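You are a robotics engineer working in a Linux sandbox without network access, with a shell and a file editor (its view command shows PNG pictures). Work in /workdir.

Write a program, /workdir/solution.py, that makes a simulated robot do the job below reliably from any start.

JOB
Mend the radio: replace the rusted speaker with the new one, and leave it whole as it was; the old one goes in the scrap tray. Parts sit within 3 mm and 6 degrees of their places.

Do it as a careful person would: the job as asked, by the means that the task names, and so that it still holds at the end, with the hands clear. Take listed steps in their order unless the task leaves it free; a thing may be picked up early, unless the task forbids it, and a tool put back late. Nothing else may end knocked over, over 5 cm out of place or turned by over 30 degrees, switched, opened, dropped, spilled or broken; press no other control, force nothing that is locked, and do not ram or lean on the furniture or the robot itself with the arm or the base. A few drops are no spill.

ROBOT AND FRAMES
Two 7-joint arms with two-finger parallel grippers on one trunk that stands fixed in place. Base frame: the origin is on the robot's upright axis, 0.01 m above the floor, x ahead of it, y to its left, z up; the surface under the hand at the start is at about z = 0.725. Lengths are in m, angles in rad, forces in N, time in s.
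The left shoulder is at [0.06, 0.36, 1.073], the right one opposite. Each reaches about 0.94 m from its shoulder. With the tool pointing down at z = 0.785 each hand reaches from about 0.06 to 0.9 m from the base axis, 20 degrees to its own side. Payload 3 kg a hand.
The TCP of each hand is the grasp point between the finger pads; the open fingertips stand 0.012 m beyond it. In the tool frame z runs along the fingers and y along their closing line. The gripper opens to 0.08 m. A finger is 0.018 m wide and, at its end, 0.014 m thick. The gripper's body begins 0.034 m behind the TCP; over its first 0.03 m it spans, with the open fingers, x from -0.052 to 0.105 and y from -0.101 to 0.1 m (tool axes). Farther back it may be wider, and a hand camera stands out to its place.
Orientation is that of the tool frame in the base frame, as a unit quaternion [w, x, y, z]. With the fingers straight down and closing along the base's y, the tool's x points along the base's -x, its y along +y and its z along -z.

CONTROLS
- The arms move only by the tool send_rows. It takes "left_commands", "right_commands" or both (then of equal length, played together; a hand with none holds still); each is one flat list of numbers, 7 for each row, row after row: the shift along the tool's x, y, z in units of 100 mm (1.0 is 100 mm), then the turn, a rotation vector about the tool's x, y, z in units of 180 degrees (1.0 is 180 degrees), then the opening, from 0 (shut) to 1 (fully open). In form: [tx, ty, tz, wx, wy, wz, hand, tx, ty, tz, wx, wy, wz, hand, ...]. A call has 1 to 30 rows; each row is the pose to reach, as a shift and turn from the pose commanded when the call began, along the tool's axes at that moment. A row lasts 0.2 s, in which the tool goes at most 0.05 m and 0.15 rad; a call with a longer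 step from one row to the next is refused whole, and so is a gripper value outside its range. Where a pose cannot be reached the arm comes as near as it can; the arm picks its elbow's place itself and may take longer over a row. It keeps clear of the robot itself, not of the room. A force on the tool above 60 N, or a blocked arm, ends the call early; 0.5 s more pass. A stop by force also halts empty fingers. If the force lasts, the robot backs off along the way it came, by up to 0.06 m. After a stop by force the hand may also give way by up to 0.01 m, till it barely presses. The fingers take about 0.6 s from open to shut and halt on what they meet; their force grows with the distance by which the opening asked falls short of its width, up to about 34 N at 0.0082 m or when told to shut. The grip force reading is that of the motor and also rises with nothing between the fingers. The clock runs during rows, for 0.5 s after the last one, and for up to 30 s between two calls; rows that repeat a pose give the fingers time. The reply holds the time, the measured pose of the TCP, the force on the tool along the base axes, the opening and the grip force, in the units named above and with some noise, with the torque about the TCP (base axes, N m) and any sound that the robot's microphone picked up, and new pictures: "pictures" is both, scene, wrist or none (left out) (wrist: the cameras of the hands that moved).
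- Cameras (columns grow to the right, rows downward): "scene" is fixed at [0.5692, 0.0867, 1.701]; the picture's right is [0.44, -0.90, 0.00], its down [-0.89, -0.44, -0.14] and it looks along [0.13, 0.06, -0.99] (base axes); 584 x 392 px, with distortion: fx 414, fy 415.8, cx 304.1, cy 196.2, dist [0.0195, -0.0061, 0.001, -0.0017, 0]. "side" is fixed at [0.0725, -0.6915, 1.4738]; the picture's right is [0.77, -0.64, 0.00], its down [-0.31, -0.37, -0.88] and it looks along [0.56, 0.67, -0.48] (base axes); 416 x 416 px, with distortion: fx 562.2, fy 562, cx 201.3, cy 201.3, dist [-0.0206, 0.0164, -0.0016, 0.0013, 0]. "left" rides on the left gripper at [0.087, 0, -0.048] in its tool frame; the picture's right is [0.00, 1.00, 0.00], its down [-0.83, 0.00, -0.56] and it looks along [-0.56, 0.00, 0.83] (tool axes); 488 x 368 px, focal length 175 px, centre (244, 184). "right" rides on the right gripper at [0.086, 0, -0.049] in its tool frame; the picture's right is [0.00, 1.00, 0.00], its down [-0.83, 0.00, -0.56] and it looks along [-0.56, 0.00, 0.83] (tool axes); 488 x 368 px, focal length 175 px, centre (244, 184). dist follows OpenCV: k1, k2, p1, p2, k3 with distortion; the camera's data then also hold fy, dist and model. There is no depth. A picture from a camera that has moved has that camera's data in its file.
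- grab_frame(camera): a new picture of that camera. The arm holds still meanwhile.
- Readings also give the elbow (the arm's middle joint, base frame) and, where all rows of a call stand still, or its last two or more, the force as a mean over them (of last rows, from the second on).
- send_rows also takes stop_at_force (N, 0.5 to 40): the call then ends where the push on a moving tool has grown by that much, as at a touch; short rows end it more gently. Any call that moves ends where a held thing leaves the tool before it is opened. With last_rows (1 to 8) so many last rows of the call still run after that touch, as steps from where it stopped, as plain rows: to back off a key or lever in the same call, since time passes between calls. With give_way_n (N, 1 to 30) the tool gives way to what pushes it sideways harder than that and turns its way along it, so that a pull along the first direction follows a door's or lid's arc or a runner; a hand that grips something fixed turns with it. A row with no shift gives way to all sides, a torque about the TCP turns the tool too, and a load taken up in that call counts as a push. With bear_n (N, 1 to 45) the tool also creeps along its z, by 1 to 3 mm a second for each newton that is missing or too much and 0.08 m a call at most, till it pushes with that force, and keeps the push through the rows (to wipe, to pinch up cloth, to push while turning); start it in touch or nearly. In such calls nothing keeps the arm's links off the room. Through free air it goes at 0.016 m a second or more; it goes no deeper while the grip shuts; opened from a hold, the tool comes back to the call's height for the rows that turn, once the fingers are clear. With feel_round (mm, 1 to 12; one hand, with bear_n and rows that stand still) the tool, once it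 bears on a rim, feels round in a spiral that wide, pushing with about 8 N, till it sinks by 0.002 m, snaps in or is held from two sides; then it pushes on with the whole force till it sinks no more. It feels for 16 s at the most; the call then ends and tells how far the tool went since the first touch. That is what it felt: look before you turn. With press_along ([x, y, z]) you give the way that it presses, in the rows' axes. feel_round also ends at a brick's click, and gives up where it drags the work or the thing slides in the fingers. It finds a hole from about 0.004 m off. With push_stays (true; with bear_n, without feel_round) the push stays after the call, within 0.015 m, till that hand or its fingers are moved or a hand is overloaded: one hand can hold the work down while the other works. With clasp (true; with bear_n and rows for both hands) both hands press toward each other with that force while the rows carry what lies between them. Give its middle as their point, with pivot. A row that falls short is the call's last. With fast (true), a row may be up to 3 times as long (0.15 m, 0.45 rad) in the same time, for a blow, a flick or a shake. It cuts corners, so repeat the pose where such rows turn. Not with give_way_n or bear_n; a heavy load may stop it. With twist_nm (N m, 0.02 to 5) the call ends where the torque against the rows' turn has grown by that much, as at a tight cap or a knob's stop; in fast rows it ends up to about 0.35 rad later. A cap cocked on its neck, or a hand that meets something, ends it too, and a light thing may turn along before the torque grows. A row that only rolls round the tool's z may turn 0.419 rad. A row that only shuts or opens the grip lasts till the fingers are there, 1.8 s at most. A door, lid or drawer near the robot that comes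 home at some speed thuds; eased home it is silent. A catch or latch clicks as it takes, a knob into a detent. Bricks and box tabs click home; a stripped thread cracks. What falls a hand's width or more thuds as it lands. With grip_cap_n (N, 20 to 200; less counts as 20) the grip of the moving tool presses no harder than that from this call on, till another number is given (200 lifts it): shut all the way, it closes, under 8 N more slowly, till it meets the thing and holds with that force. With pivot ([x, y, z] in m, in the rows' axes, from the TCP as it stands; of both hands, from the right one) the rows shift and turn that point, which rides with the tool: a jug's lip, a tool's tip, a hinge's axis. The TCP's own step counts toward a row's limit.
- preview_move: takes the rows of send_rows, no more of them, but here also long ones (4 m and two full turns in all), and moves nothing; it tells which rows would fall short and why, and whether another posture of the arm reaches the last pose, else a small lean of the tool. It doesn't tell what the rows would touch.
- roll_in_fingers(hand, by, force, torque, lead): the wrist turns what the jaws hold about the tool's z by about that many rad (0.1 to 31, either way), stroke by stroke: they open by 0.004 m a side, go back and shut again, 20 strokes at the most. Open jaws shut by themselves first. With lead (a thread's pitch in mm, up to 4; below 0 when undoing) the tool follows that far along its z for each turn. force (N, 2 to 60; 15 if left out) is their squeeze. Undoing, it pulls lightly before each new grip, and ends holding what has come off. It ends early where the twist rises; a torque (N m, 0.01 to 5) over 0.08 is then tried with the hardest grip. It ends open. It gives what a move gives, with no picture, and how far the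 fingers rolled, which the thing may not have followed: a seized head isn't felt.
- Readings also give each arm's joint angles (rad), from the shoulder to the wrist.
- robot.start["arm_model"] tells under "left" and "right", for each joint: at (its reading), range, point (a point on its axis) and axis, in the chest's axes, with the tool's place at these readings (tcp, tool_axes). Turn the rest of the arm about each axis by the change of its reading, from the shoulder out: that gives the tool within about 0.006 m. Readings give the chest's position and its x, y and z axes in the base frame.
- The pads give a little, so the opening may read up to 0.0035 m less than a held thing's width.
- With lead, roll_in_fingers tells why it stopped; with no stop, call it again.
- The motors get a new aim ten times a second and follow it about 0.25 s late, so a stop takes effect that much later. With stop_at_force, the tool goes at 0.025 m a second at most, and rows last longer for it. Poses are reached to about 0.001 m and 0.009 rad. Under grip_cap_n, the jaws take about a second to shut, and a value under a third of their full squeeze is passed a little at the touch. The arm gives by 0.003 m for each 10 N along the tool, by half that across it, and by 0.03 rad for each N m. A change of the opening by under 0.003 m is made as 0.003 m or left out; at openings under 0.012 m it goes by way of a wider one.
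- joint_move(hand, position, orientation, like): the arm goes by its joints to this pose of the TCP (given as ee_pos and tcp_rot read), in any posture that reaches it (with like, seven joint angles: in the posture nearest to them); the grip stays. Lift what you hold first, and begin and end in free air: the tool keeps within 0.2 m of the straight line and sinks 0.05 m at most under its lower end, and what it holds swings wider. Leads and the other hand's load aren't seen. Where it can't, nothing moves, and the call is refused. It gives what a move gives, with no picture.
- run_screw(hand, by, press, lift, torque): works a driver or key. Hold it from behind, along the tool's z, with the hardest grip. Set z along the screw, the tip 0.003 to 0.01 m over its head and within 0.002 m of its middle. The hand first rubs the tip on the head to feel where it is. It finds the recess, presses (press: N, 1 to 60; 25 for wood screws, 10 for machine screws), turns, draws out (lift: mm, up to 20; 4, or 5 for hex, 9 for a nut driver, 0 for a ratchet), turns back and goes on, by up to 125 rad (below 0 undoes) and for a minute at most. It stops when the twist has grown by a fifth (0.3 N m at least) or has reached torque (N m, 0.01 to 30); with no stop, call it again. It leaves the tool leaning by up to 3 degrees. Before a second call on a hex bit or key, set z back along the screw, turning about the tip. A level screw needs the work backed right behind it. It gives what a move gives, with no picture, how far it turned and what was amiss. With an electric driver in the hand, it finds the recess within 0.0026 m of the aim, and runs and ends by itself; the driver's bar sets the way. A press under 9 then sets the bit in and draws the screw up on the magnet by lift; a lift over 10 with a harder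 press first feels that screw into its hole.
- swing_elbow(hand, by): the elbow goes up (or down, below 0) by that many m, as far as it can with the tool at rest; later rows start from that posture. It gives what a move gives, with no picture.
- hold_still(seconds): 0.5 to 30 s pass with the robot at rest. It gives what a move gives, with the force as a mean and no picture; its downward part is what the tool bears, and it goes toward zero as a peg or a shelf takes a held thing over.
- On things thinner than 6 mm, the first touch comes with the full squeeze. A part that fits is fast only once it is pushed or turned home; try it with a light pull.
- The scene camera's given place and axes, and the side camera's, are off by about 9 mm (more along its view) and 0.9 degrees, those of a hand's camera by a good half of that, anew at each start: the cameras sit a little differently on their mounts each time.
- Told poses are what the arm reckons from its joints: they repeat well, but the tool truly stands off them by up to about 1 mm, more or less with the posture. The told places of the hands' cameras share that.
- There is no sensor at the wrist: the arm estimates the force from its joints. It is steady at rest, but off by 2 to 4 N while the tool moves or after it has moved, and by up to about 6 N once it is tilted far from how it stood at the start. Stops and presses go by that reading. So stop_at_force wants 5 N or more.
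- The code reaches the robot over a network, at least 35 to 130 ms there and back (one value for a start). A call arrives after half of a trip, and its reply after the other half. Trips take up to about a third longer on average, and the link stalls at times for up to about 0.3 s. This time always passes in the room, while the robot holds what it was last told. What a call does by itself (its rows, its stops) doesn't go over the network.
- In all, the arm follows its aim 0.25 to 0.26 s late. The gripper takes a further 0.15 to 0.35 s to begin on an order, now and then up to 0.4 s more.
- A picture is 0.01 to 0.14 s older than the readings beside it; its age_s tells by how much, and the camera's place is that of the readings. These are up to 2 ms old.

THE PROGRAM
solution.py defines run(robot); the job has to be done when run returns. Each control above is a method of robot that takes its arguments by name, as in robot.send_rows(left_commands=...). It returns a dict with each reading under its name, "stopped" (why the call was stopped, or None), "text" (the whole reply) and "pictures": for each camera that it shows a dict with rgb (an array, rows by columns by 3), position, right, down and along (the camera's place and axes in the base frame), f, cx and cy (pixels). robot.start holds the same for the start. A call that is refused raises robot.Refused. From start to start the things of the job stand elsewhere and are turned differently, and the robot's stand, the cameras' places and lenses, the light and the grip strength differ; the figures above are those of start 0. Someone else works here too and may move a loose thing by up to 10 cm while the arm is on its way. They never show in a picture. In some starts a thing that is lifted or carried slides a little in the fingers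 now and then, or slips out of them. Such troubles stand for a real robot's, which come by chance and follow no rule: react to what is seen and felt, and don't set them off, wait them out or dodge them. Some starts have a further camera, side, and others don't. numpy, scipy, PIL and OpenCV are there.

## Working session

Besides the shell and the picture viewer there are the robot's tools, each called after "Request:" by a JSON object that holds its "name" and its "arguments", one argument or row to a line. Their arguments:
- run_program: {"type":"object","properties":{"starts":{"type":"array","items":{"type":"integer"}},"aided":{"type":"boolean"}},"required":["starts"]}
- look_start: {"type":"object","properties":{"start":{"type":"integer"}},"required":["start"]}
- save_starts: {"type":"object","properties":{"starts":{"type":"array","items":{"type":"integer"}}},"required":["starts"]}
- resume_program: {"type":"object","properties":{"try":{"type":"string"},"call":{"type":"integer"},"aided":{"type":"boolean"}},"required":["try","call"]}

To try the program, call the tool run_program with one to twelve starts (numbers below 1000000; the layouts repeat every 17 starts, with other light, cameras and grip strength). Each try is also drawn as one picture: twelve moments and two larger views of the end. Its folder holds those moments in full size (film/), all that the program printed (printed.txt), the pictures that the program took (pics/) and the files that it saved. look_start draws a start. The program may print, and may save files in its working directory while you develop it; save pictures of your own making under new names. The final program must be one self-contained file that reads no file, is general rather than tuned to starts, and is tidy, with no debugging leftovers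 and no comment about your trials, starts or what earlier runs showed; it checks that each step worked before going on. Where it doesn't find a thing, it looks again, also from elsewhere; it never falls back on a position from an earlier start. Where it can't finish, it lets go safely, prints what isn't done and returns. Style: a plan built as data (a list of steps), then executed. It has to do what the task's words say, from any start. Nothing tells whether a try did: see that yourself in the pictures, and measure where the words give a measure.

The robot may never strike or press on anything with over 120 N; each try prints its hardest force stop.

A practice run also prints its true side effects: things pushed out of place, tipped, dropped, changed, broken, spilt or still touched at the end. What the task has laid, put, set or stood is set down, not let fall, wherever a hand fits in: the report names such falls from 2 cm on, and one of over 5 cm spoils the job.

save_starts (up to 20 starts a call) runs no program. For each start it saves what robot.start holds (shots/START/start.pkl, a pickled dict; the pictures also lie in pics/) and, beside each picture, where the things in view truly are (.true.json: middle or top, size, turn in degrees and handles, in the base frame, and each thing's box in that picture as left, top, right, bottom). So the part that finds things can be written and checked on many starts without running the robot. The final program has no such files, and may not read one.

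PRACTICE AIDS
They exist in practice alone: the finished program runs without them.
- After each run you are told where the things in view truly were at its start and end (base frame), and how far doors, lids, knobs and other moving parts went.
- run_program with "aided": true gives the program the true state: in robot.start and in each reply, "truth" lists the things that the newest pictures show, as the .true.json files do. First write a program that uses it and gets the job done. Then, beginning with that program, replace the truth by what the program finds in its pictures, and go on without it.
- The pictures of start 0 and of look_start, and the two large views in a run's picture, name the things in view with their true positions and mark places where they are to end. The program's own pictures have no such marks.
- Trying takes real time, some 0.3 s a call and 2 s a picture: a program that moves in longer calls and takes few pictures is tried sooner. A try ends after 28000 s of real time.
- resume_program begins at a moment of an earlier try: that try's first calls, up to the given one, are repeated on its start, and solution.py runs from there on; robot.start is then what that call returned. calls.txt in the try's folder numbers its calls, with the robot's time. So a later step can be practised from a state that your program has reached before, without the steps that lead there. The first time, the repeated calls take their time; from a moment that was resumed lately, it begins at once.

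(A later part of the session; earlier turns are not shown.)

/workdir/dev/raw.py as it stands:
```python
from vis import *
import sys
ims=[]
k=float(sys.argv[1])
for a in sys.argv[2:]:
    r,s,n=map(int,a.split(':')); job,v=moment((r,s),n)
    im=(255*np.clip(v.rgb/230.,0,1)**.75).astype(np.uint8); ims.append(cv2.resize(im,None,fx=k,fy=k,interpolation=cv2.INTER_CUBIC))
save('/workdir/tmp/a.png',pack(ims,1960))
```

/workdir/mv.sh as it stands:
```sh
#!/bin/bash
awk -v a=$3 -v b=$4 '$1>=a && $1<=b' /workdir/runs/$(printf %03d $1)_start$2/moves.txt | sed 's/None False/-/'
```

Request:
{"name": "run_program", "arguments": {
  "starts": [204,205,206,207,208,209,210,211,212,213,214,215],
  "aided": true
}}

```text
start 204: the program ran to its end; ended at 611 s after 357 calls; force stops 0; side effects: none; picture: runs/048_start204/film.png
truly, at the start (base frame, m): new speaker middle [0.674, 0.047, 0.732], turned -121.0 degrees; circuit board middle [0.806, 0.1, 0.754], turned -100.0 degrees; radio chassis middle [0.806, 0.1, 0.772], turned -100.0 degrees; flat battery pack middle [0.802, 0.077, 0.774], turned -100.0 degrees; belt clip middle [0.813, 0.133, 0.787], turned -100.0 degrees; scrap tray top [0.748, 0.334, 0.729], turned -100.0 degrees; scrap tray middle [0.748, 0.334, 0.736], turned -100.0 degrees; log book middle [0.546, -0.35, 0.734], turned -96.0 degrees; radio housing middle [0.814, 0.149, 0.761], turned -100.0 degrees
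truly, at the end (base frame, m): new speaker middle [0.802, 0.073, 0.742], turned -121.0 degrees; radio chassis middle [0.807, 0.101, 0.772], turned -100.0 degrees; flat battery pack middle [0.803, 0.078, 0.773], turned -100.0 degrees; belt clip middle [0.813, 0.133, 0.787], turned -101.0 degrees; rusted speaker middle [0.745, 0.339, 0.735], turned -90.0 degrees; scrap tray top [0.748, 0.334, 0.729], turned -100.0 degrees; yellow t-shirt middle [0.709, -0.511, 0.73], its own corners (two of the hem, then the upper outer ends) [[0.967, -0.275, 0.727], [0.876, -0.765, 0.727], [0.52, -0.85, 0.728], [0.908, -0.246, 0.728]], the middle of its top edge [0.824, -0.622, 0.731], 61% lying open; log book middle [0.546, -0.35, 0.734], turned -96.0 degrees; scrap tray middle [0.748, 0.334, 0.736], turned -100.0 degrees; torch middle [0.66, -0.859, 0.769], turned -100.0 degrees; radio housing middle [0.815, 0.15, 0.761], turned -100.0 degrees
[357] The radio is mended.
calls 357 pics 75 sim 611 real 1109

start 205: the program ran to its end; ended at 714 s after 405 calls; force stops 0; side effects: none; picture: runs/048_start205/film.png
truly, at the start (base frame, m): new speaker middle [0.667, 0.008, 0.735], turned -93.0 degrees; radio chassis middle [0.81, 0.152, 0.775], turned -96.0 degrees; flat battery pack middle [0.808, 0.129, 0.776], turned -96.0 degrees; belt clip middle [0.813, 0.184, 0.79], turned -96.0 degrees; scrap tray top [0.732, 0.38, 0.733], turned -96.0 degrees; scrap tray middle [0.732, 0.38, 0.741], turned -96.0 degrees; log book middle [0.587, -0.319, 0.738], turned -92.0 degrees
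truly, at the end (base frame, m): new speaker middle [0.808, 0.124, 0.745], turned -95.0 degrees; radio chassis middle [0.811, 0.151, 0.775], turned -96.0 degrees; flat battery pack middle [0.808, 0.129, 0.776], turned -96.0 degrees; belt clip middle [0.814, 0.184, 0.79], turned -95.0 degrees; rusted speaker middle [0.733, 0.384, 0.739], turned -90.0 degrees; scrap tray top [0.732, 0.38, 0.733], turned -96.0 degrees; scrap tray middle [0.732, 0.38, 0.741], turned -96.0 degrees; yellow t-shirt middle [0.763, -0.466, 0.734], its own corners (two of the hem, then the upper outer ends) [[1.001, -0.209, 0.731], [0.951, -0.705, 0.731], [0.603, -0.819, 0.732], [0.94, -0.185, 0.732]], the middle of its top edge [0.888, -0.566, 0.735], 61% lying open; log book middle [0.587, -0.319, 0.738], turned -92.0 degrees; radio housing middle [0.814, 0.2, 0.764], turned -96.0 degrees
[198] still v39 ring False e0.00 c0.38 TRUE d[  2.4   7.7 -45.4] yaw+0.0 tilt 2
[199] take out ring: the ring clings to a finger
[405] The radio is mended.
calls 405 pics 80 sim 714 real 1202

start 206: the simulator could not run this start; take another

start 207: the program ran to its end; ended at 722 s after 376 calls; force stops 0; side effects: none; picture: runs/048_start207/film.png
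truly, at the start (base frame, m): new speaker middle [0.706, -0.091, 0.734], turned -126.0 degrees; radio chassis middle [0.815, 0.115, 0.776], turned -98.0 degrees; flat battery pack middle [0.811, 0.091, 0.778], turned -98.0 degrees; belt clip middle [0.82, 0.15, 0.793], turned -98.0 degrees; scrap tray top [0.748, 0.347, 0.732], turned -98.0 degrees; log book middle [0.57, -0.344, 0.737], turned -94.0 degrees; scrap tray middle [0.748, 0.347, 0.739], turned -98.0 degrees
truly, at the end (base frame, m): new speaker middle [0.811, 0.087, 0.745], turned -127.0 degrees; radio chassis middle [0.816, 0.115, 0.776], turned -98.0 degrees; flat battery pack middle [0.812, 0.091, 0.778], turned -99.0 degrees; belt clip middle [0.82, 0.15, 0.793], turned -99.0 degrees; rusted speaker middle [0.746, 0.352, 0.738], turned -90.0 degrees; scrap tray top [0.748, 0.347, 0.732], turned -98.0 degrees; yellow t-shirt middle [0.739, -0.5, 0.732], its own corners (two of the hem, then the upper outer ends) [[0.989, -0.255, 0.729], [0.916, -0.747, 0.729], [0.562, -0.845, 0.73], [0.928, -0.227, 0.73]], the middle of its top edge [0.859, -0.606, 0.734], 61% lying open; log book middle [0.57, -0.344, 0.737], turned -94.0 degrees; scrap tray middle [0.748, 0.347, 0.739], turned -98.0 degrees; torch middle [0.703, -0.849, 0.771], turned -98.0 degrees; radio housing middle [0.822, 0.167, 0.765], turned -98.0 degrees
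[376] The radio is mended.
calls 376 pics 75 sim 722 real 1190

start 208: the program ran to its end; ended at 858 s after 461 calls; force stops 0; side effects: none; picture: runs/048_start208/film.png
truly, at the start (base frame, m): new speaker middle [0.659, 0.029, 0.749], turned -80.0 degrees; radio chassis middle [0.808, 0.168, 0.793], turned -96.0 degrees; flat battery pack middle [0.805, 0.143, 0.794], turned -96.0 degrees; belt clip middle [0.811, 0.203, 0.809], turned -96.0 degrees; scrap tray top [0.73, 0.397, 0.747], turned -96.0 degrees; log book middle [0.584, -0.302, 0.751], turned -92.0 degrees; scrap tray middle [0.73, 0.397, 0.754], turned -96.0 degrees
truly, at the end (base frame, m): new speaker middle [0.805, 0.136, 0.76], turned -81.0 degrees; speaker retainer middle [0.669, 0.403, 0.747], turned 57.0 degrees; radio chassis middle [0.808, 0.167, 0.793], turned -96.0 degrees; flat battery pack middle [0.805, 0.142, 0.794], turned -96.0 degrees; belt clip middle [0.811, 0.203, 0.809], turned -96.0 degrees; rusted speaker middle [0.728, 0.399, 0.753], turned -90.0 degrees; scrap tray top [0.731, 0.397, 0.747], turned -96.0 degrees; scrap tray middle [0.731, 0.397, 0.754], turned -96.0 degrees; yellow t-shirt middle [0.759, -0.45, 0.747], its own corners (two of the hem, then the upper outer ends) [[0.998, -0.194, 0.744], [0.947, -0.689, 0.744], [0.598, -0.802, 0.745], [0.936, -0.169, 0.745]], the middle of its top edge [0.884, -0.55, 0.748], 61% lying open; log book middle [0.584, -0.302, 0.751], turned -92.0 degrees; radio housing middle [0.812, 0.221, 0.78], turned -96.0 degrees
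[257] lower_into ring False touch at [ 0.13 -0.43  8.59  0.23  0.23  0.05]
[284] lower_into board False touch at [ 0.06 -0.36 31.84 -0.    0.24  0.16]
[290] lower_into board False touch at [ 0.3  -0.15 21.04 -0.09  0.12  0.06]
[461] The radio is mended.
calls 461 pics 89 sim 858 real 1316

start 209: the program did not end by itself; ended at 391 s after 213 calls; force stops 0; side effects: mend case was pushed out of place; mend speaker is still touched; picture: runs/048_start209/film.png
truly, at the start (base frame, m): new speaker middle [0.68, -0.02, 0.74], turned -125.0 degrees; radio chassis middle [0.784, 0.223, 0.783], turned -93.0 degrees; flat battery pack middle [0.783, 0.198, 0.785], turned -93.0 degrees; belt clip middle [0.785, 0.258, 0.799], turned -93.0 degrees; scrap tray top [0.693, 0.447, 0.737], turned -93.0 degrees; log book middle [0.588, -0.259, 0.742], turned -89.0 degrees; scrap tray middle [0.693, 0.447, 0.744], turned -93.0 degrees
truly, at the end (base frame, m): new speaker middle [0.661, 0.099, 0.758], turned -125.0 degrees; speaker retainer middle [0.605, -0.112, 0.738], turned -93.0 degrees; circuit board middle [0.74, 0.609, 0.738], turned -93.0 degrees; shield can middle [0.643, 0.336, 0.739], turned -93.0 degrees; radio chassis middle [0.651, 0.624, 0.743], turned -92.0 degrees; flat battery pack middle [0.597, -0.016, 0.742], turned -92.0 degrees; belt clip middle [0.605, 0.473, 0.739], turned -93.0 degrees; rusted speaker middle [0.693, 0.45, 0.744], turned -90.0 degrees; scrap tray top [0.694, 0.447, 0.737], turned -93.0 degrees; radio housing middle [0.664, 0.183, 0.763], turned -93.0 degrees; yellow t-shirt middle [0.771, -0.396, 0.738], its own corners (two of the hem, then the upper outer ends) [[0.994, -0.127, 0.735],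 [0.972, -0.624, 0.735], [0.631, -0.758, 0.736], [0.932, -0.106, 0.736]], the middle of its top edge [0.901, -0.49, 0.739], 61% lying open; log book middle [0.588, -0.259, 0.742], turned -89.0 degrees; radio service leaflet middle [0.976, 0.146, 0.861], turned -81.0 degrees; scrap tray middle [0.694, 0.447, 0.744], turned -93.0 degrees; torch middle [0.771, -0.748, 0.777], turned -93.0 degrees; earpiece case middle [0.852, -0.741, 0.745], turned -93.0 degrees

start 210: the program ran to its end; ended at 801 s after 429 calls; force stops 0; side effects: none; picture: runs/048_start210/film.png
truly, at the start (base frame, m): new speaker middle [0.673, 0.032, 0.736], turned -96.0 degrees; radio chassis middle [0.81, 0.239, 0.778], turned -91.0 degrees; flat battery pack middle [0.81, 0.215, 0.78], turned -91.0 degrees; belt clip middle [0.811, 0.274, 0.795], turned -91.0 degrees; scrap tray top [0.714, 0.461, 0.734], turned -91.0 degrees; log book middle [0.627, -0.248, 0.739], turned -87.0 degrees; scrap tray middle [0.714, 0.461, 0.74], turned -91.0 degrees
truly, at the end (base frame, m): new speaker middle [0.81, 0.209, 0.747], turned -107.0 degrees; radio chassis middle [0.811, 0.239, 0.778], turned -91.0 degrees; flat battery pack middle [0.81, 0.214, 0.78], turned -91.0 degrees; belt clip middle [0.811, 0.273, 0.795], turned -91.0 degrees; rusted speaker middle [0.713, 0.462, 0.74], turned -90.0 degrees; scrap tray top [0.714, 0.461, 0.734], turned -91.0 degrees; scrap tray middle [0.714, 0.461, 0.74], turned -91.0 degrees; log book middle [0.627, -0.248, 0.739], turned -87.0 degrees; yellow t-shirt middle [0.814, -0.38, 0.734], its own corners (two of the hem, then the upper outer ends) [[1.03, -0.105, 0.731], [1.021, -0.603, 0.731], [0.683, -0.745, 0.733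], [0.967, -0.086, 0.733]], the middle of its top edge [0.946, -0.47, 0.736], 61% lying open; radio housing middle [0.81, 0.291, 0.767], turned -91.0 degrees; torch middle [0.823, -0.732, 0.776], turned -91.0 degrees; earpiece case middle [0.903, -0.723, 0.742], turned -91.0 degrees
[40] make handy new speaker: the load slipped in the left hand
[194] still v35 can False e0.04 c0.56 TRUE d[ 4.  -7.3  0.1] yaw+0.1 tilt 0
[205] take out board: the load slipped in the left hand
[429] The radio is mended.
calls 429 pics 83 sim 801 real 1290

start 211: the program did not end by itself; ended at 387 s after 217 calls; force stops 0; side effects: mend case was pushed out of place; picture: runs/048_start211/film.png
truly, at the start (base frame, m): new speaker middle [0.752, -0.012, 0.747], turned -73.0 degrees; radio chassis middle [0.812, 0.209, 0.792], turned -92.0 degrees; flat battery pack middle [0.811, 0.183, 0.793], turned -92.0 degrees; belt clip middle [0.813, 0.246, 0.809], turned -92.0 degrees; scrap tray top [0.719, 0.432, 0.744], turned -92.0 degrees; scrap tray middle [0.719, 0.432, 0.751], turned -92.0 degrees; log book middle [0.62, -0.275, 0.748], turned -88.0 degrees; radio housing middle [0.812, 0.265, 0.779], turned -92.0 degrees
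truly, at the end (base frame, m): new speaker middle [0.684, 0.065, 0.75], turned -74.0 degrees; speaker retainer middle [0.658, 0.303, 0.745], turned -92.0 degrees; circuit board middle [0.733, 0.6, 0.746], turned -92.0 degrees; shield can middle [0.611, -0.015, 0.746], turned -92.0 degrees; radio chassis middle [0.645, 0.641, 0.75], turned -92.0 degrees; flat battery pack middle [0.693, -0.04, 0.749], turned -92.0 degrees; belt clip middle [0.627, 0.48, 0.746], turned -92.0 degrees; rusted speaker middle [0.717, 0.433, 0.751], turned -90.0 degrees; scrap tray top [0.719, 0.432, 0.744], turned -92.0 degrees; radio housing middle [0.686, 0.152, 0.771], turned -92.0 degrees; log book middle [0.62, -0.275, 0.748], turned -88.0 degrees; yellow t-shirt middle [0.806, -0.41, 0.745], its own corners (two of the hem, then the upper outer ends) [[1.026, -0.139, 0.742], [1.009, -0.636, 0.742], [0.669, -0.773, 0.743], [0.963, -0.118, 0.743]], the middle of its top edge [0.936, -0.502, 0.746], 61% lying open; scrap tray middle [0.719, 0.432, 0.751], turned -92.0 degrees; torch middle [0.809, -0.761, 0.788], turned -92.0 degrees; earpiece case middle [0.889, -0.754, 0.753], turned -92.0 degrees; radio service leaflet middle [1.103, 0.248, 0.868], turned -94.0 degrees

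start 212: the program did not end by itself; ended at 50 s after 31 calls; force stops 0; side effects: none; picture: runs/048_start212/film.png
truly, at the start (base frame, m): new speaker middle [0.626, -0.054, 0.75], turned -77.0 degrees; radio chassis middle [0.792, 0.16, 0.793], turned -97.0 degrees; flat battery pack middle [0.79, 0.135, 0.794], turned -97.0 degrees; belt clip middle [0.797, 0.195, 0.809], turned -97.0 degrees; scrap tray top [0.718, 0.39, 0.747], turned -97.0 degrees; scrap tray middle [0.718, 0.39, 0.754], turned -97.0 degrees; log book middle [0.562, -0.307, 0.752], turned -93.0 degrees; radio housing middle [0.797, 0.213, 0.781], turned -97.0 degrees
truly, at the end (base frame, m): new speaker middle [0.626, -0.054, 0.75], turned -77.0 degrees; radio chassis middle [0.792, 0.16, 0.793], turned -97.0 degrees; flat battery pack middle [0.79, 0.135, 0.794], turned -97.0 degrees; belt clip middle [0.797, 0.195, 0.809], turned -97.0 degrees; scrap tray top [0.718, 0.39, 0.747], turned -97.0 degrees; yellow t-shirt middle [0.736, -0.457, 0.748], its own corners (two of the hem, then the upper outer ends) [[0.978, -0.204, 0.745], [0.92, -0.699, 0.745], [0.57, -0.807, 0.746], [0.917, -0.178, 0.746]], the middle of its top edge [0.859, -0.559, 0.749], 61% lying open; log book middle [0.562, -0.307, 0.752], turned -93.0 degrees; radio housing middle [0.797, 0.213, 0.781], turned -97.0 degrees

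start 213: the program ran to its end; ended at 837 s after 460 calls; force stops 0; side effects: none; picture: runs/048_start213/film.png
truly, at the start (base frame, m): new speaker middle [0.715, -0.094, 0.747], turned -84.0 degrees; radio chassis middle [0.816, 0.146, 0.79], turned -98.0 degrees; flat battery pack middle [0.813, 0.122, 0.791], turned -98.0 degrees; belt clip middle [0.821, 0.181, 0.806], turned -98.0 degrees; scrap tray top [0.746, 0.377, 0.745], turned -98.0 degrees; scrap tray middle [0.746, 0.377, 0.753], turned -98.0 degrees; log book middle [0.578, -0.316, 0.75], turned -94.0 degrees; radio housing middle [0.822, 0.198, 0.778], turned -98.0 degrees
truly, at the end (base frame, m): new speaker middle [0.812, 0.116, 0.758], turned -89.0 degrees; radio chassis middle [0.816, 0.146, 0.79], turned -98.0 degrees; flat battery pack middle [0.813, 0.122, 0.791], turned -98.0 degrees; belt clip middle [0.821, 0.181, 0.806], turned -98.0 degrees; rusted speaker middle [0.742, 0.382, 0.752], turned -89.0 degrees; scrap tray top [0.746, 0.377, 0.745], turned -98.0 degrees; yellow t-shirt middle [0.749, -0.469, 0.746], its own corners (two of the hem, then the upper outer ends) [[0.995, -0.221, 0.743], [0.929, -0.714, 0.743], [0.577, -0.817, 0.744], [0.934, -0.194, 0.744]], the middle of its top edge [0.87, -0.574, 0.747], 61% lying open; scrap tray middle [0.746, 0.377, 0.753], turned -98.0 degrees; log book middle [0.578, -0.316, 0.75], turned -94.0 degrees; radio housing middle [0.822, 0.198, 0.778], turned -98.0 degrees
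[54] radio to work place: the load slipped in the left hand
[77] radio to work place: the radio came to rest too high
[428] lower_into radio False touch at [ 0.11 -0.73  2.65 -0.84 -0.   -0.09]
[434] lower_into radio False touch at [ 0.6  -0.49  2.49 -0.83  0.03 -0.2 ]
[460] The radio is mended.
calls 460 pics 92 sim 836 real 1357

start 214: the program ran to its end; ended at 807 s after 428 calls; force stops 0; side effects: none; picture: runs/048_start214/film.png
truly, at the start (base frame, m): new speaker middle [0.637, 0.04, 0.731], turned -89.0 degrees; radio chassis middle [0.79, 0.221, 0.772], turned -93.0 degrees; flat battery pack middle [0.789, 0.198, 0.774], turned -93.0 degrees; belt clip middle [0.792, 0.254, 0.788], turned -93.0 degrees; scrap tray top [0.701, 0.446, 0.729], turned -93.0 degrees; log book middle [0.592, -0.26, 0.735], turned -89.0 degrees
truly, at the end (base frame, m): new speaker middle [0.79, 0.193, 0.742], turned -91.0 degrees; radio chassis middle [0.791, 0.221, 0.772], turned -93.0 degrees; flat battery pack middle [0.79, 0.198, 0.774], turned -93.0 degrees; belt clip middle [0.792, 0.255, 0.788], turned -93.0 degrees; rusted speaker middle [0.703, 0.45, 0.736], turned -90.0 degrees; scrap tray top [0.701, 0.446, 0.729], turned -93.0 degrees; scrap tray middle [0.701, 0.446, 0.737], turned -93.0 degrees; yellow t-shirt middle [0.775, -0.398, 0.73], its own corners (two of the hem, then the upper outer ends) [[0.999, -0.13, 0.727], [0.975, -0.627, 0.727], [0.633, -0.759, 0.728], [0.936, -0.108, 0.728]], the middle of its top edge [0.904, -0.492, 0.731], 61% lying open; log book middle [0.592, -0.26, 0.735], turned -89.0 degrees; radio housing middle [0.792, 0.271, 0.761], turned -93.0 degrees; torch middle [0.773, -0.749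, 0.774], turned -93.0 degrees; earpiece case middle [0.854, -0.743, 0.737], turned -93.0 degrees
[198] take out ring: a finger met something beside the ring
[211] take out ring: a finger met something beside the ring
[294] put in board: the load slipped in the left hand
[295] put in board: stopped in row 1 (left hand): the held thing left the tool; the commanded pose is now the measured one
[351] lower_into chassis False touch at [ 0.16 -0.19  4.7  -0.15  0.04 -0.12]
[428] The radio is mended.
calls 428 pics 91 sim 807 real 1299

start 215: the program ran to its end; ended at 753 s after 419 calls; force stops 1, the hardest at 84 N; side effects: none; picture: runs/048_start215/film.png
truly, at the start (base frame, m): new speaker middle [0.766, 0.021, 0.747], turned -94.0 degrees; radio chassis middle [0.788, 0.271, 0.789], turned -88.0 degrees; flat battery pack middle [0.789, 0.247, 0.791], turned -88.0 degrees; belt clip middle [0.787, 0.306, 0.806], turned -88.0 degrees; scrap tray top [0.681, 0.488, 0.744], turned -88.0 degrees; log book middle [0.629, -0.224, 0.75], turned -84.0 degrees; scrap tray middle [0.681, 0.488, 0.751], turned -88.0 degrees; radio housing middle [0.785, 0.324, 0.777], turned -88.0 degrees
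truly, at the end (base frame, m): new speaker middle [0.79, 0.241, 0.758], turned -93.0 degrees; radio chassis middle [0.788, 0.271, 0.789], turned -88.0 degrees; flat battery pack middle [0.789, 0.246, 0.791], turned -88.0 degrees; belt clip middle [0.786, 0.306, 0.806], turned -88.0 degrees; rusted speaker middle [0.681, 0.49, 0.751], turned -92.0 degrees; scrap tray top [0.681, 0.488, 0.744], turned -88.0 degrees; scrap tray middle [0.681, 0.488, 0.751], turned -88.0 degrees; radio housing middle [0.785, 0.323, 0.777], turned -88.0 degrees; yellow t-shirt middle [0.823, -0.347, 0.745], its own corners (two of the hem, then the upper outer ends) [[1.025, -0.061, 0.742], [1.041, -0.559, 0.742], [0.711, -0.718, 0.744], [0.961, -0.045, 0.743]], the middle of its top edge [0.96, -0.43, 0.746], 61% lying open; log book middle [0.629, -0.224, 0.75], turned -84.0 degrees; torch middle [0.85, -0.697, 0.79], turned -88.0 degrees; earpiece case middle [0.93, -0.685, 0.751], turned -88.0 degrees
[409] lower_into radio False touch at [-0.43 -0.08  2.37 -0.97 -0.06 -0.2 ]
[419] The radio is mended.
calls 419 pics 77 sim 753 real 1307
```

```bash
cd /workdir && for s in 209 211 212; do cat runs/048_start$s/printed.txt; tail -2 runs/048_start$s/log.txt | cut -c1-150; done; free -m; cat /sys/fs/cgroup/memory.max /sys/fs/cgroup/memory.events 2>/dev/null; dmesg 2>/dev/null | tail -5; df -h /workdir | tail -1; awk '$1>=240 && $1<=345' runs/048_start208/log.txt | cut -c1-200
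```

```text
 212  held v43 new speaker wide [-2.65  2.39 -4.49]  used [ 0.05  0.05  0.01  0.   -0.01 -0.  ] e0.91 c0.67 e0.87 c0.66 TRUE d[-0.4 -0.6 -1.1] yaw+0.0
 212  track v43 radio True (662.3 129.4 732.8 y-3.4 t0.0) single [ 0.19 -0.04 -0.18  0.  ] joint [ 0.24 -0.04 -0.02] e0.51 c0.82 e0.93 c0.86 TRUE d[ 0
 215  lower_into new speaker True touch at [ 0.49 -0.09  0.45 -0.23 -0.37 -0.17]
 215  let_go new speaker (685.0 65.0 744.1 y-2.0 t0.0) held at [ 0.49 -0.09  0.45 -0.23 -0.37 -0.17] push 2.9
  31  rests new speaker True False
  31  == STEP choose places t=50 real 55 cpu 9
               total        used        free      shared  buff/cache   available
Mem:            3984         346        3597          13         265        3638
Swap:              0           0           0
/dev/vda        252G  5.3G   76G   7% /
 240  track v47 radio True (683.9 96.4 742.8 y-6.3 t0.0) single [-0.2  -0.36 -0.21  0.11] joint [-1.02 -0.36 -0.18] e0.91 c0.86 e0.91 c0.87 TRUE d[-0.6  0.2  0.6] yaw-0.3 tilt 0
 240  track v47 new speaker True (681.0 65.0 745.8 y-6.3 t0.0) single [ 0.6   0.07  0.02 -0.  ] joint [ 0.59  0.08 -0.  ] e0.99 c0.49 e0.99 c0.46 TRUE d[ 0.  -1.   0.2] yaw+0.0 tilt 0
 240  == STEP put in ring t=417 real 550 cpu 36
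 242  track v48 ring True (682.5 687.5 742.8 y-6.3 t0.0) single [-0.04 -0.08  0.    0.  ] joint [-0.03 -0.03  0.  ] e0.97 c0.76 e0.97 c0.76 TRUE d[ 0.5 -0.5  0.7] yaw+0.0 tilt 0
 244  settle left 0 [-0.31  0.34  0.14 -0.22  0.24 -0.04] aim [-0.21  0.24  0.1  -0.15  0.17 -0.03] spare 96
 245  still v49 ring True e0.96 c0.62 TRUE d[ 0.5 -0.5  0.7] yaw+0.0 tilt 0
 247  grasp ring left (0, 1.8, 30, 0, 0) dw -0.7 off [-0.64  0.08 -0.02]
 251  held v50 ring wide [-3.58  2.13 -2.58]  used [-0.09  0.05 -0.07  0.   -0.02 -0.  ] e0.90 c0.69 e0.93 c0.69 TRUE d[ 0.3 -0.5  0.7] yaw+0.0 tilt 0
 251  track v50 radio True (684.9 96.6 742.8 y-6.0 t0.0) single [ 1.14  0.4  -0.23  0.23] joint [1.03 0.22 0.26] e0.87 c0.80 e0.88 c0.79 TRUE d[0.2 0.3 0.6] yaw-0.0 tilt 0
 255   settle left 2 [ 0.17  0.29 -0.01  0.22 -0.35  0.05] aim [ 0.12  0.21 -0.    0.16 -0.24  0.04] spare 113
 257  !! lower_into ring False touch at [ 0.13 -0.43  8.59  0.23  0.23  0.05]
 259  held v51 ring wide [ 0.08 -0.17 -0.9 ]  used [-0.03 -0.01 -0.08  0.   -0.04 -0.  ] e0.88 c0.70 e0.94 c0.70 TRUE d[ 0.3 -0.3  0.5] yaw+0.0 tilt 1
 259  track v51 radio True (685.1 96.6 742.8 y-6.1 t0.0) single [ 0.2   0.11 -0.12 -0.03] joint [ 0.22  0.12 -0.04] e0.51 c0.80 e0.92 c0.78 TRUE d[0.5 0.4 0.6] yaw-0.1 tilt 0
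 259  track v51 new speaker True (682.3 65.0 745.8 y-6.1 t0.0) single [-0.01 -0.23  0.02  0.  ] joint [-0.04 -0.23  0.  ] e0.96 c0.60 e0.96 c0.58 TRUE d[ 0.3 -0.   0.2] yaw+0.0 tilt 0
 263   settle left 2 [-0.13 -0.4  -0.83 -0.1   0.05  0.1 ] aim [-0.09 -0.28 -0.58 -0.07  0.03  0.07] spare 113
 264  lower_into ring True touch at [ 0.18 -0.23  0.38 -0.21 -0.17  0.1 ]
 264  let_go ring (682.3 65.0 749.9 y-6.1 t0.0) held at [ 0.18 -0.23  0.38 -0.21 -0.17  0.1 ] push 3.7
 268  track v52 radio True (683.8 94.0 742.8 y-6.1 t0.0) single [-0.13 -2.72 -0.18  0.32] joint [-1.04 -2.75 -0.02] e0.89 c0.81 e0.89 c0.82 TRUE d[ 0.2 -0.2  0.6] yaw-0.1 tilt 0
 268  track v52 ring True (681.1 63.3 749.9 y-6.1 t0.0) single [-0.03  0.93 -0.01  0.  ] joint [-0.03  0.92  0.  ] e0.52 c0.48 e0.79 c0.45 TRUE d[-29.9 -11.7 -74.3] yaw+0.0 tilt 20
 268  == STEP put in board t=465 real 595 cpu 38
 270  track v53 board True (772.8 559.5 742.8 y-6.1 t0.0) single [-0.36  0.12 -0.2   0.07] joint [0.05 0.04 0.03] e0.94 c0.91 e0.94 c0.91 TRUE d[ 0.8 -0.5  0.2] yaw-0.1 tilt 0
 274  settle left 2 [ 0.77 -0.27  0.18 -0.23  0.01 -0.07] aim [ 0.54 -0.19  0.13 -0.16  0.01 -0.05] spare 60
 275  still v54 board True e0.78 c0.72 TRUE d[ 0.8 -0.5  0.2] yaw-0.1 tilt 0
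 277  grasp board left (0, 3, 28.2, 0, 0) dw 0.5 off [0.6  0.05 0.57]
 281  held v55 board wide [ 0.06 -0.08  3.26]  used [ 0.14  0.09  0.07 -0.01  0.01  0.12] e0.28 c0.78 e0.38 c0.84 TRUE d[ 2.7 -0.9 -0.1] yaw+5.7 tilt 0
 281  track v55 radio True (684.7 93.9 742.8 y-5.8 t0.0) single [ 0.75 -0.05 -0.07  0.29] joint [0.85 0.   0.29] e0.88 c0.60 e0.88 c0.63 TRUE d[ 0.7 -0.3  0.6] yaw+0.2 tilt 0
 284  !! lower_into board False touch at [ 0.06 -0.36 31.84 -0.    0.24  0.16]
 286  held v56 board wide [ 2.67 -2.01  0.93]  used [ 0.09  0.32  0.1  -0.03 -0.01  0.26] e0.29 c0.76 e0.37 c0.72 TRUE d[ 2.  -0.7  0.3] yaw+4.1 tilt 4
 286  track v56 radio True (684.3 95.4 742.8 y-6.3 t0.0) single [-0.53  1.38 -0.06 -0.49] joint [-0.52  1.39 -0.5 ] e0.26 c0.42 e0.87 c0.67 TRUE d[0.8 0.1 0.6] yaw-0.3 tilt 0
 288   settle left 0 [-0.05  0.27  0.49 -0.3   0.12 -0.05] aim [-0.04  0.19  0.34 -0.21  0.09 -0.04] spare 125
 290  !! lower_into board False touch at [ 0.3  -0.15 21.04 -0.09  0.12  0.06]
 293   let_go board (773.3 560.5 742.8 y-6.0 t0.0) held at [ 0.1   0.02 -0.17  0.05 -0.34 -0.38] push -0.5
 296   still v57 board True e0.87 c0.88 TRUE d[2.3 0.5 0.2] yaw+2.0 tilt 0
 296  track v57 board True (771.2 559.2 742.8 y-8.6 t0.0) single [-2.13 -1.46 -0.23 -2.64] joint [-2.01 -1.5  -2.63] e0.86 c0.87 e0.89 c0.88 TRUE d[ 0.2 -0.8  0.2] yaw-0.6 tilt 0
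 298  track v58 board True (771.2 559.2 742.8 y-8.7 t0.0) single [-0.31 -0.04 -0.2  -0.23] joint [ 0.04 -0.04 -0.09] e0.94 c0.91 e0.93 c0.92 TRUE d[ 0.2 -0.8  0.2] yaw-0.7 tilt 0
 300  settle left 0 [ 0.44  0.1   0.28 -0.01 -0.11  0.07] aim [ 0.31  0.07  0.2  -0.01 -0.08  0.05] spare 61
 301  still v59 board True e0.84 c0.89 TRUE d[ 0.2 -0.8  0.2] yaw-0.7 tilt 0
 303  grasp board left (0, 3, 28.2, 0, 0) dw -1.2 off [0.03 0.06 0.07]
 307  held v60 board wide [-0.51  0.24  0.53]  used [-0.47 -0.06  0.15  0.    0.12  0.1 ] e0.79 c0.89 e0.77 c0.90 TRUE d[ 1.2 -0.7  0.3] yaw-0.5 tilt 0
 307  track v60 radio True (684.2 95.0 742.8 y-6.2 t0.0) single [-0.1  -0.37 -0.06  0.09] joint [-0.09 -0.36  0.08] e0.27 c0.39 e0.90 c0.62 TRUE d[ 0.6 -0.2  0.6] yaw-0.2 tilt 0
 313   settle left 4 [ 0.26 -0.1  -0.6  -0.34  0.13  0.26] aim [ 0.18 -0.07 -0.42 -0.24  0.09  0.18] spare 126
 314  lower_into board True touch at [-0.08 -0.14  0.25  0.   -0.11 -0.09]
 314  let_go board (684.2 95.0 760.0 y-6.2 t0.0) held at [-0.08 -0.14  0.25  0.   -0.11 -0.09] push 2.2
 318  track v61 radio True (683.3 95.4 742.8 y-6.6 t0.0) single [ 0.    0.38 -0.18  0.02] joint [-0.93  0.25 -0.38] e0.43 c0.59 e0.88 c0.74 TRUE d[0.1 0.1 0.6] yaw-0.6 tilt 0
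 318  track v61 board True (682.6 95.1 760.0 y-6.2 t0.0) single [-0.59 -0.38 -0.02  0.35] joint [-0.6  -0.38  0.35] e0.86 c0.83 e0.86 c0.83 TRUE d[-0.4 -0.9  0.4] yaw-0.2 tilt 0
 318  == STEP put in can t=582 real 1094 cpu 75
 320  track v62 can True (603.1 72.9 742.8 y-6.1 t0.0) single [-0.58 -0.42  0.    0.08] joint [-0.07 -0.18 -0.18] e0.89 c0.86 e0.89 c0.86 TRUE d[ 1.1 -0.1  0.2] yaw-0.1 tilt 0
 322  settle left 0 [ 0.29  0.3  -0.22  0.    0.    0.16] aim [ 0.2   0.21 -0.16  0.    0.    0.11] spare 184
 323  still v63 can True e0.77 c0.79 TRUE d[ 1.1 -0.1  0.2] yaw-0.1 tilt 0
 325  grasp can left (0, 2.5, 33.8, 0, 0) dw -0.4 off [ 0.31  0.5  -0.13]
 328  held v64 can wide [ 0.83 -1.16  0.15]  used [-0.3   0.04 -0.21 -0.   -0.04  0.02] e0.99 c0.68 e0.89 c0.72 TRUE d[ 1.2 -0.7  0. ] yaw+0.3 tilt 0
 328  track v64 radio True (684.4 95.4 742.8 y-6.3 t0.0) single [ 1.14  0.08 -0.11  0.29] joint [1.09 0.11 0.32] e0.89 c0.73 e0.88 c0.70 TRUE d[0.9 0.1 0.6] yaw-0.3 tilt 0
 331   settle left 1 [-0.21  0.02 -0.11  0.    0.04  0.17] aim [-0.15  0.01 -0.08  0.    0.03  0.12] spare 124
 332  lower_into can True touch at [-0.16  0.49 -0.11  0.   -0.04  0.17]
 332  let_go can (683.7 95.0 762.0 y-6.3 t0.0) held at [-0.16  0.49 -0.11  0.   -0.04  0.17] push 0.7
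 336  track v65 radio True (684.2 95.2 742.8 y-6.2 t0.0) single [-0.16 -0.14 -0.17  0.04] joint [-0.16 -0.13  0.03] e0.55 c0.78 e0.84 c0.80 TRUE d[ 0.7 -0.   0.6] yaw-0.2 tilt 0
 336  track v65 can True (683.6 95.1 762.0 y-5.0 t0.0) single [ 0.07  0.17 -0.01  1.01] joint [0.04 0.17 1.25] e0.65 c0.75 e0.96 c0.94 TRUE d[ 0.6 -0.9  0.5] yaw+1.0 tilt 0
 336  == STEP put in chassis t=610 real 1118 cpu 76
 338  track v66 chassis True (684.3 568.1 742.8 y-6.2 t0.0) single [-0.11  0.45  0.03 -0.01] joint [-0.07  0.69 -0.  ] e0.97 c0.91 e0.98 c0.91 TRUE d[-0.7 -0.9  0.9] yaw-0.2 tilt 0
 340  settle left 0 [-0.14 -0.79  0.67 -0.09 -0.24 -0.13] aim [-0.1  -0.56  0.47 -0.07 -0.17 -0.09] spare 128
 341  still v67 chassis True e0.96 c0.92 TRUE d[-0.7 -0.9  0.9] yaw-0.2 tilt 0
 343  grasp chassis left (33, 7.2, 28, -90, 0) dw -0.4 off [ 0.19 -0.53  0.92]
```

```bash
cd /workdir && awk '$1>=186 && $1<=222' runs/048_start205/log.txt | cut -c1-200; ./mv.sh 48 205 188 204 | cut -c1-150; ./mv.sh 48 208 263 267 | cut -c1-150; cd dev; python3 raw.py 2 48:205:39 48:208:52; grep -l "clings" ../runs/*/log.txt
```

```text
 187  track v37 radio True (694.1 88.7 729.2 y-6.2 t0.0) single [-0.02 -0.21 -0.25 -0.3 ] joint [ 0.08 -0.25 -0.3 ] e0.83 c0.87 e0.87 c0.87 TRUE d[1.1 0.5 0.3] yaw-0.2 tilt 0
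 187  track v37 ring True (689.7 60.5 735.6 y-6.2 t0.0) single [-1.34  0.25  0.   -0.  ] joint [-1.34  0.25 -0.  ] e0.62 c0.55 e0.97 c0.62 TRUE d[-0.3  0.5  0. ] yaw+0.0 tilt 0
 189  settle left 0 [ 0.14  0.09  0.21 -0.11  0.01 -0.33] aim [ 0.1   0.06  0.15 -0.08  0.   -0.23] spare 101
 190  still v38 radio True e0.68 c0.72 TRUE d[1.1 0.5 0.3] yaw-0.2 tilt 0
 192  grasp ring left (0, 1.8, 30, 0, 0) dw -0.6 off [ 0.52 -0.06  0.02]
 195   let_go ring (636.4 359.7 729.2 y-6.0 t0.0) held at [-0.04  0.09  0.03  0.34  0.14  0.09] push -0.4
 198   !! still v39 ring False e0.00 c0.38 TRUE d[  2.4   7.7 -45.4] yaw+0.0 tilt 2
 199  !! take out ring: the ring clings to a finger
 201   let_go ring (636.6 360.0 729.2 y-6.0 t0.0) held at [ 0.03 -0.06  0.23 -0.22 -0.12  0.09] push 0.0
 204   still v40 ring True e0.96 c0.90 TRUE d[ 0.6  3.  -0.4] yaw+0.0 tilt 0
 204  track v40 ring True (636.4 357.6 729.2 y-6.0 t0.0) single [ 0.03 -2.39  0.01  0.  ] joint [ 0.03 -2.39  0.  ] e0.52 c0.67 e0.96 c0.91 TRUE d[ 0.4  0.6 -0.4] yaw+0.0 tilt 0
 204  == STEP scrap old speaker t=353 real 307 cpu 18
 206  track v41 radio True (694.2 88.7 729.2 y-6.1 t0.0) single [ 0.05  0.03 -0.25  0.13] joint [ 0.14 -0.    0.12] e0.53 c0.86 e0.87 c0.84 TRUE d[1.2 0.4 0.3] yaw-0.1 tilt 0
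 206  track v41 old speaker True (689.3 60.5 732.0 y-6.1 t0.0) single [-1.88  0.21 -0.    0.  ] joint [-1.9   0.21  0.  ] e0.60 c0.70 e0.60 c0.72 TRUE d[-0.7  0.5 -0.3] yaw+0.0 tilt 0
 208  settle left 0 [-0.13 -0.2   0.27  0.    0.    0.13] aim [-0.09 -0.14  0.19  0.    0.    0.09] spare 101
 209  still v42 radio True e0.69 c0.73 TRUE d[1.2 0.4 0.3] yaw-0.1 tilt 0
 211  grasp old speaker left (0, 4, 21.7, 0, 0) dw -0.9 off [-0.13 -0.2  -0.03]
 214  tray score 0.66
 216   let_go old speaker (733.0 383.6 733.2 y-0.0 t0.0) held at [ 0.01  0.04  0.15  0.11  0.   -0.11] push 0.1
 219   still v44 old speaker True e0.59 c0.79 TRUE d[ 0.  -0.4 -0.1] yaw+0.0 tilt 0
 219  tray score 0.68
 219  track v44 old speaker True (733.6 383.5 733.2 y-0.0 t0.0) single [ 0.62 -0.12 -0.    0.  ] joint [ 0.61 -0.11  0.  ] e0.59 c0.79 e0.59 c0.79 TRUE d[ 0.6 -0.5 -0.1] yaw+0.0 tilt 0
 219  == STEP put in new speaker t=383 real 397 cpu 24
 221  track v45 new speaker True (604.5 23.7 729.2 y-6.1 t0.0) single [-0.82 -0.07  0.02 -0.  ] joint [-0.84 -0.07 -0.  ] e0.94 c0.68 e0.94 c0.69 TRUE d[-0.5 -0.3 -0.1] yaw+0.0 tilt 0
188 left poise 1 - aim (689.8 60.4 820.2 y-6.1 t0.0) pose (690.0 60.3 820.4 y-5.8 t0.1) F -1 -0 -0.5 w 29.8 j 0.2 0.8 0.3
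189 left poise 12 9 False aim (689.7 60.5 760.6 y-6.3 t0.0) pose (689.8 60.4 760.7 y-6.5 t0.1) F -1 -0 0.0 w 29.8 j 0.2 0.9 0.3
191 left rise 4 7 False aim (689.8 60.5 750.4 y-6.4 t0.1) pose (690.1 60.5 750.5 y-6.5 t0.1) F 0 -0 0.1 w 29.8 j 0.2 0.9 0.3
192 left open_to 2 - aim (689.9 60.5 750.4 y-6.4 t0.1) pose (690.2 60.5 750.3 y-6.5 t0.1) F 0 -1 0.0 w 26.9 j 0.2 0.9 0.3
193 left rise 10 - aim (689.9 60.6 791.2 y-6.4 t0.1) pose (689.7 60.9 791.2 y-6.4 t0.1) F 0 -1 -2.0 w 26.9 j 0.2 0.9 0.3
194 left travel 25 - aim (636.3 359.9 760.1 y-6.0 t0.1) pose (635.9 359.7 760.6 y-6.0 t0.4) F -1 -1 -0.9 w 26.1 j -0.3 0.6 0.3
195 left rise 6 7 True aim (636.3 359.9 743.9 y-6.0 t0.1) pose (636.9 359.6 743.9 y-6.0 t0.4) F -0 1 -0.4 w 26.1 j -0.3 0.7 0.2
196 left open_to 2 - aim (636.2 359.7 744.0 y-6.0 t0.2) pose (635.9 359.2 744.3 y-6.0 t0.4) F -0 1 -0.8 w 42.1 j -0.3 0.7 0.2
197 left advance 6 - aim (636.0 359.4 788.9 y-6.0 t0.2) pose (635.5 359.1 788.7 y-6.0 t0.4) F -0 -0 -2.2 w 42.1 j -0.3 0.6 0.3
199 left open_to 2 - aim (635.9 359.3 788.9 y-6.0 t0.3) pose (635.6 359.2 788.8 y-6.0 t0.4) F -1 -0 -1.9 w 26.1 j -0.3 0.6 0.3
200 left travel 5 - aim (636.5 360.1 759.9 y-6.0 t0.1) pose (636.6 360.6 760.0 y-6.0 t0.2) F 0 0 -1.1 w 26.1 j -0.3 0.7 0.3
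201 left rise 6 7 True aim (636.5 360.1 744.1 y-6.0 t0.1) pose (637.1 359.9 744.1 y-6.0 t0.3) F 0 -1 0.0 w 26.1 j -0.3 0.7 0.2
202 left open_to 2 - aim (636.7 360.1 744.1 y-6.0 t0.1) pose (637.1 360.0 744.0 y-6.0 t0.3) F -0 -1 -0.5 w 42.1 j -0.3 0.7 0.2
203 left advance 6 - aim (636.6 360.2 789.0 y-6.0 t0.2) pose (636.5 360.3 788.7 y-6.0 t0.3) F -1 -1 -2.1 w 42.1 j -0.3 0.6 0.3
263 left settle 1 - aim (681.6 65.1 776.4 y-6.0 t0.2) pose (681.5 65.4 775.8 y-6.0 t0.3) F 2 -2 -1.4 w 29.6 j 0.2 0.9 0.3
264 left lower_into 6 7 False aim (681.6 64.9 763.9 y-6.0 t0.2) pose (681.7 64.8 764.9 y-6.0 t0.4) F 0 -1 3.7 w 29.6 j 0.2 0.9 0.3
265 left open_to 2 - aim (681.6 64.8 764.1 y-6.0 t0.3) pose (681.6 64.6 764.5 y-6.0 t0.4) F -0 -1 3.6 w 33.6 j 0.2 0.9 0.3
266 left advance 6 - aim (681.3 64.8 808.7 y-6.0 t0.3) pose (681.2 64.7 807.9 y-6.0 t0.4) F 2 -0 -1.4 w 33.6 j 0.2 0.8 0.3
267 left travel 6 - aim (717.0 98.3 838.7 y-6.1 t20.1) pose (717.0 98.3 838.5 y-6.1 t20.3) F 1 -1 -0.7 w 79.6 j 0.2 1.1 0.3
../runs/048_start205/log.txt
```

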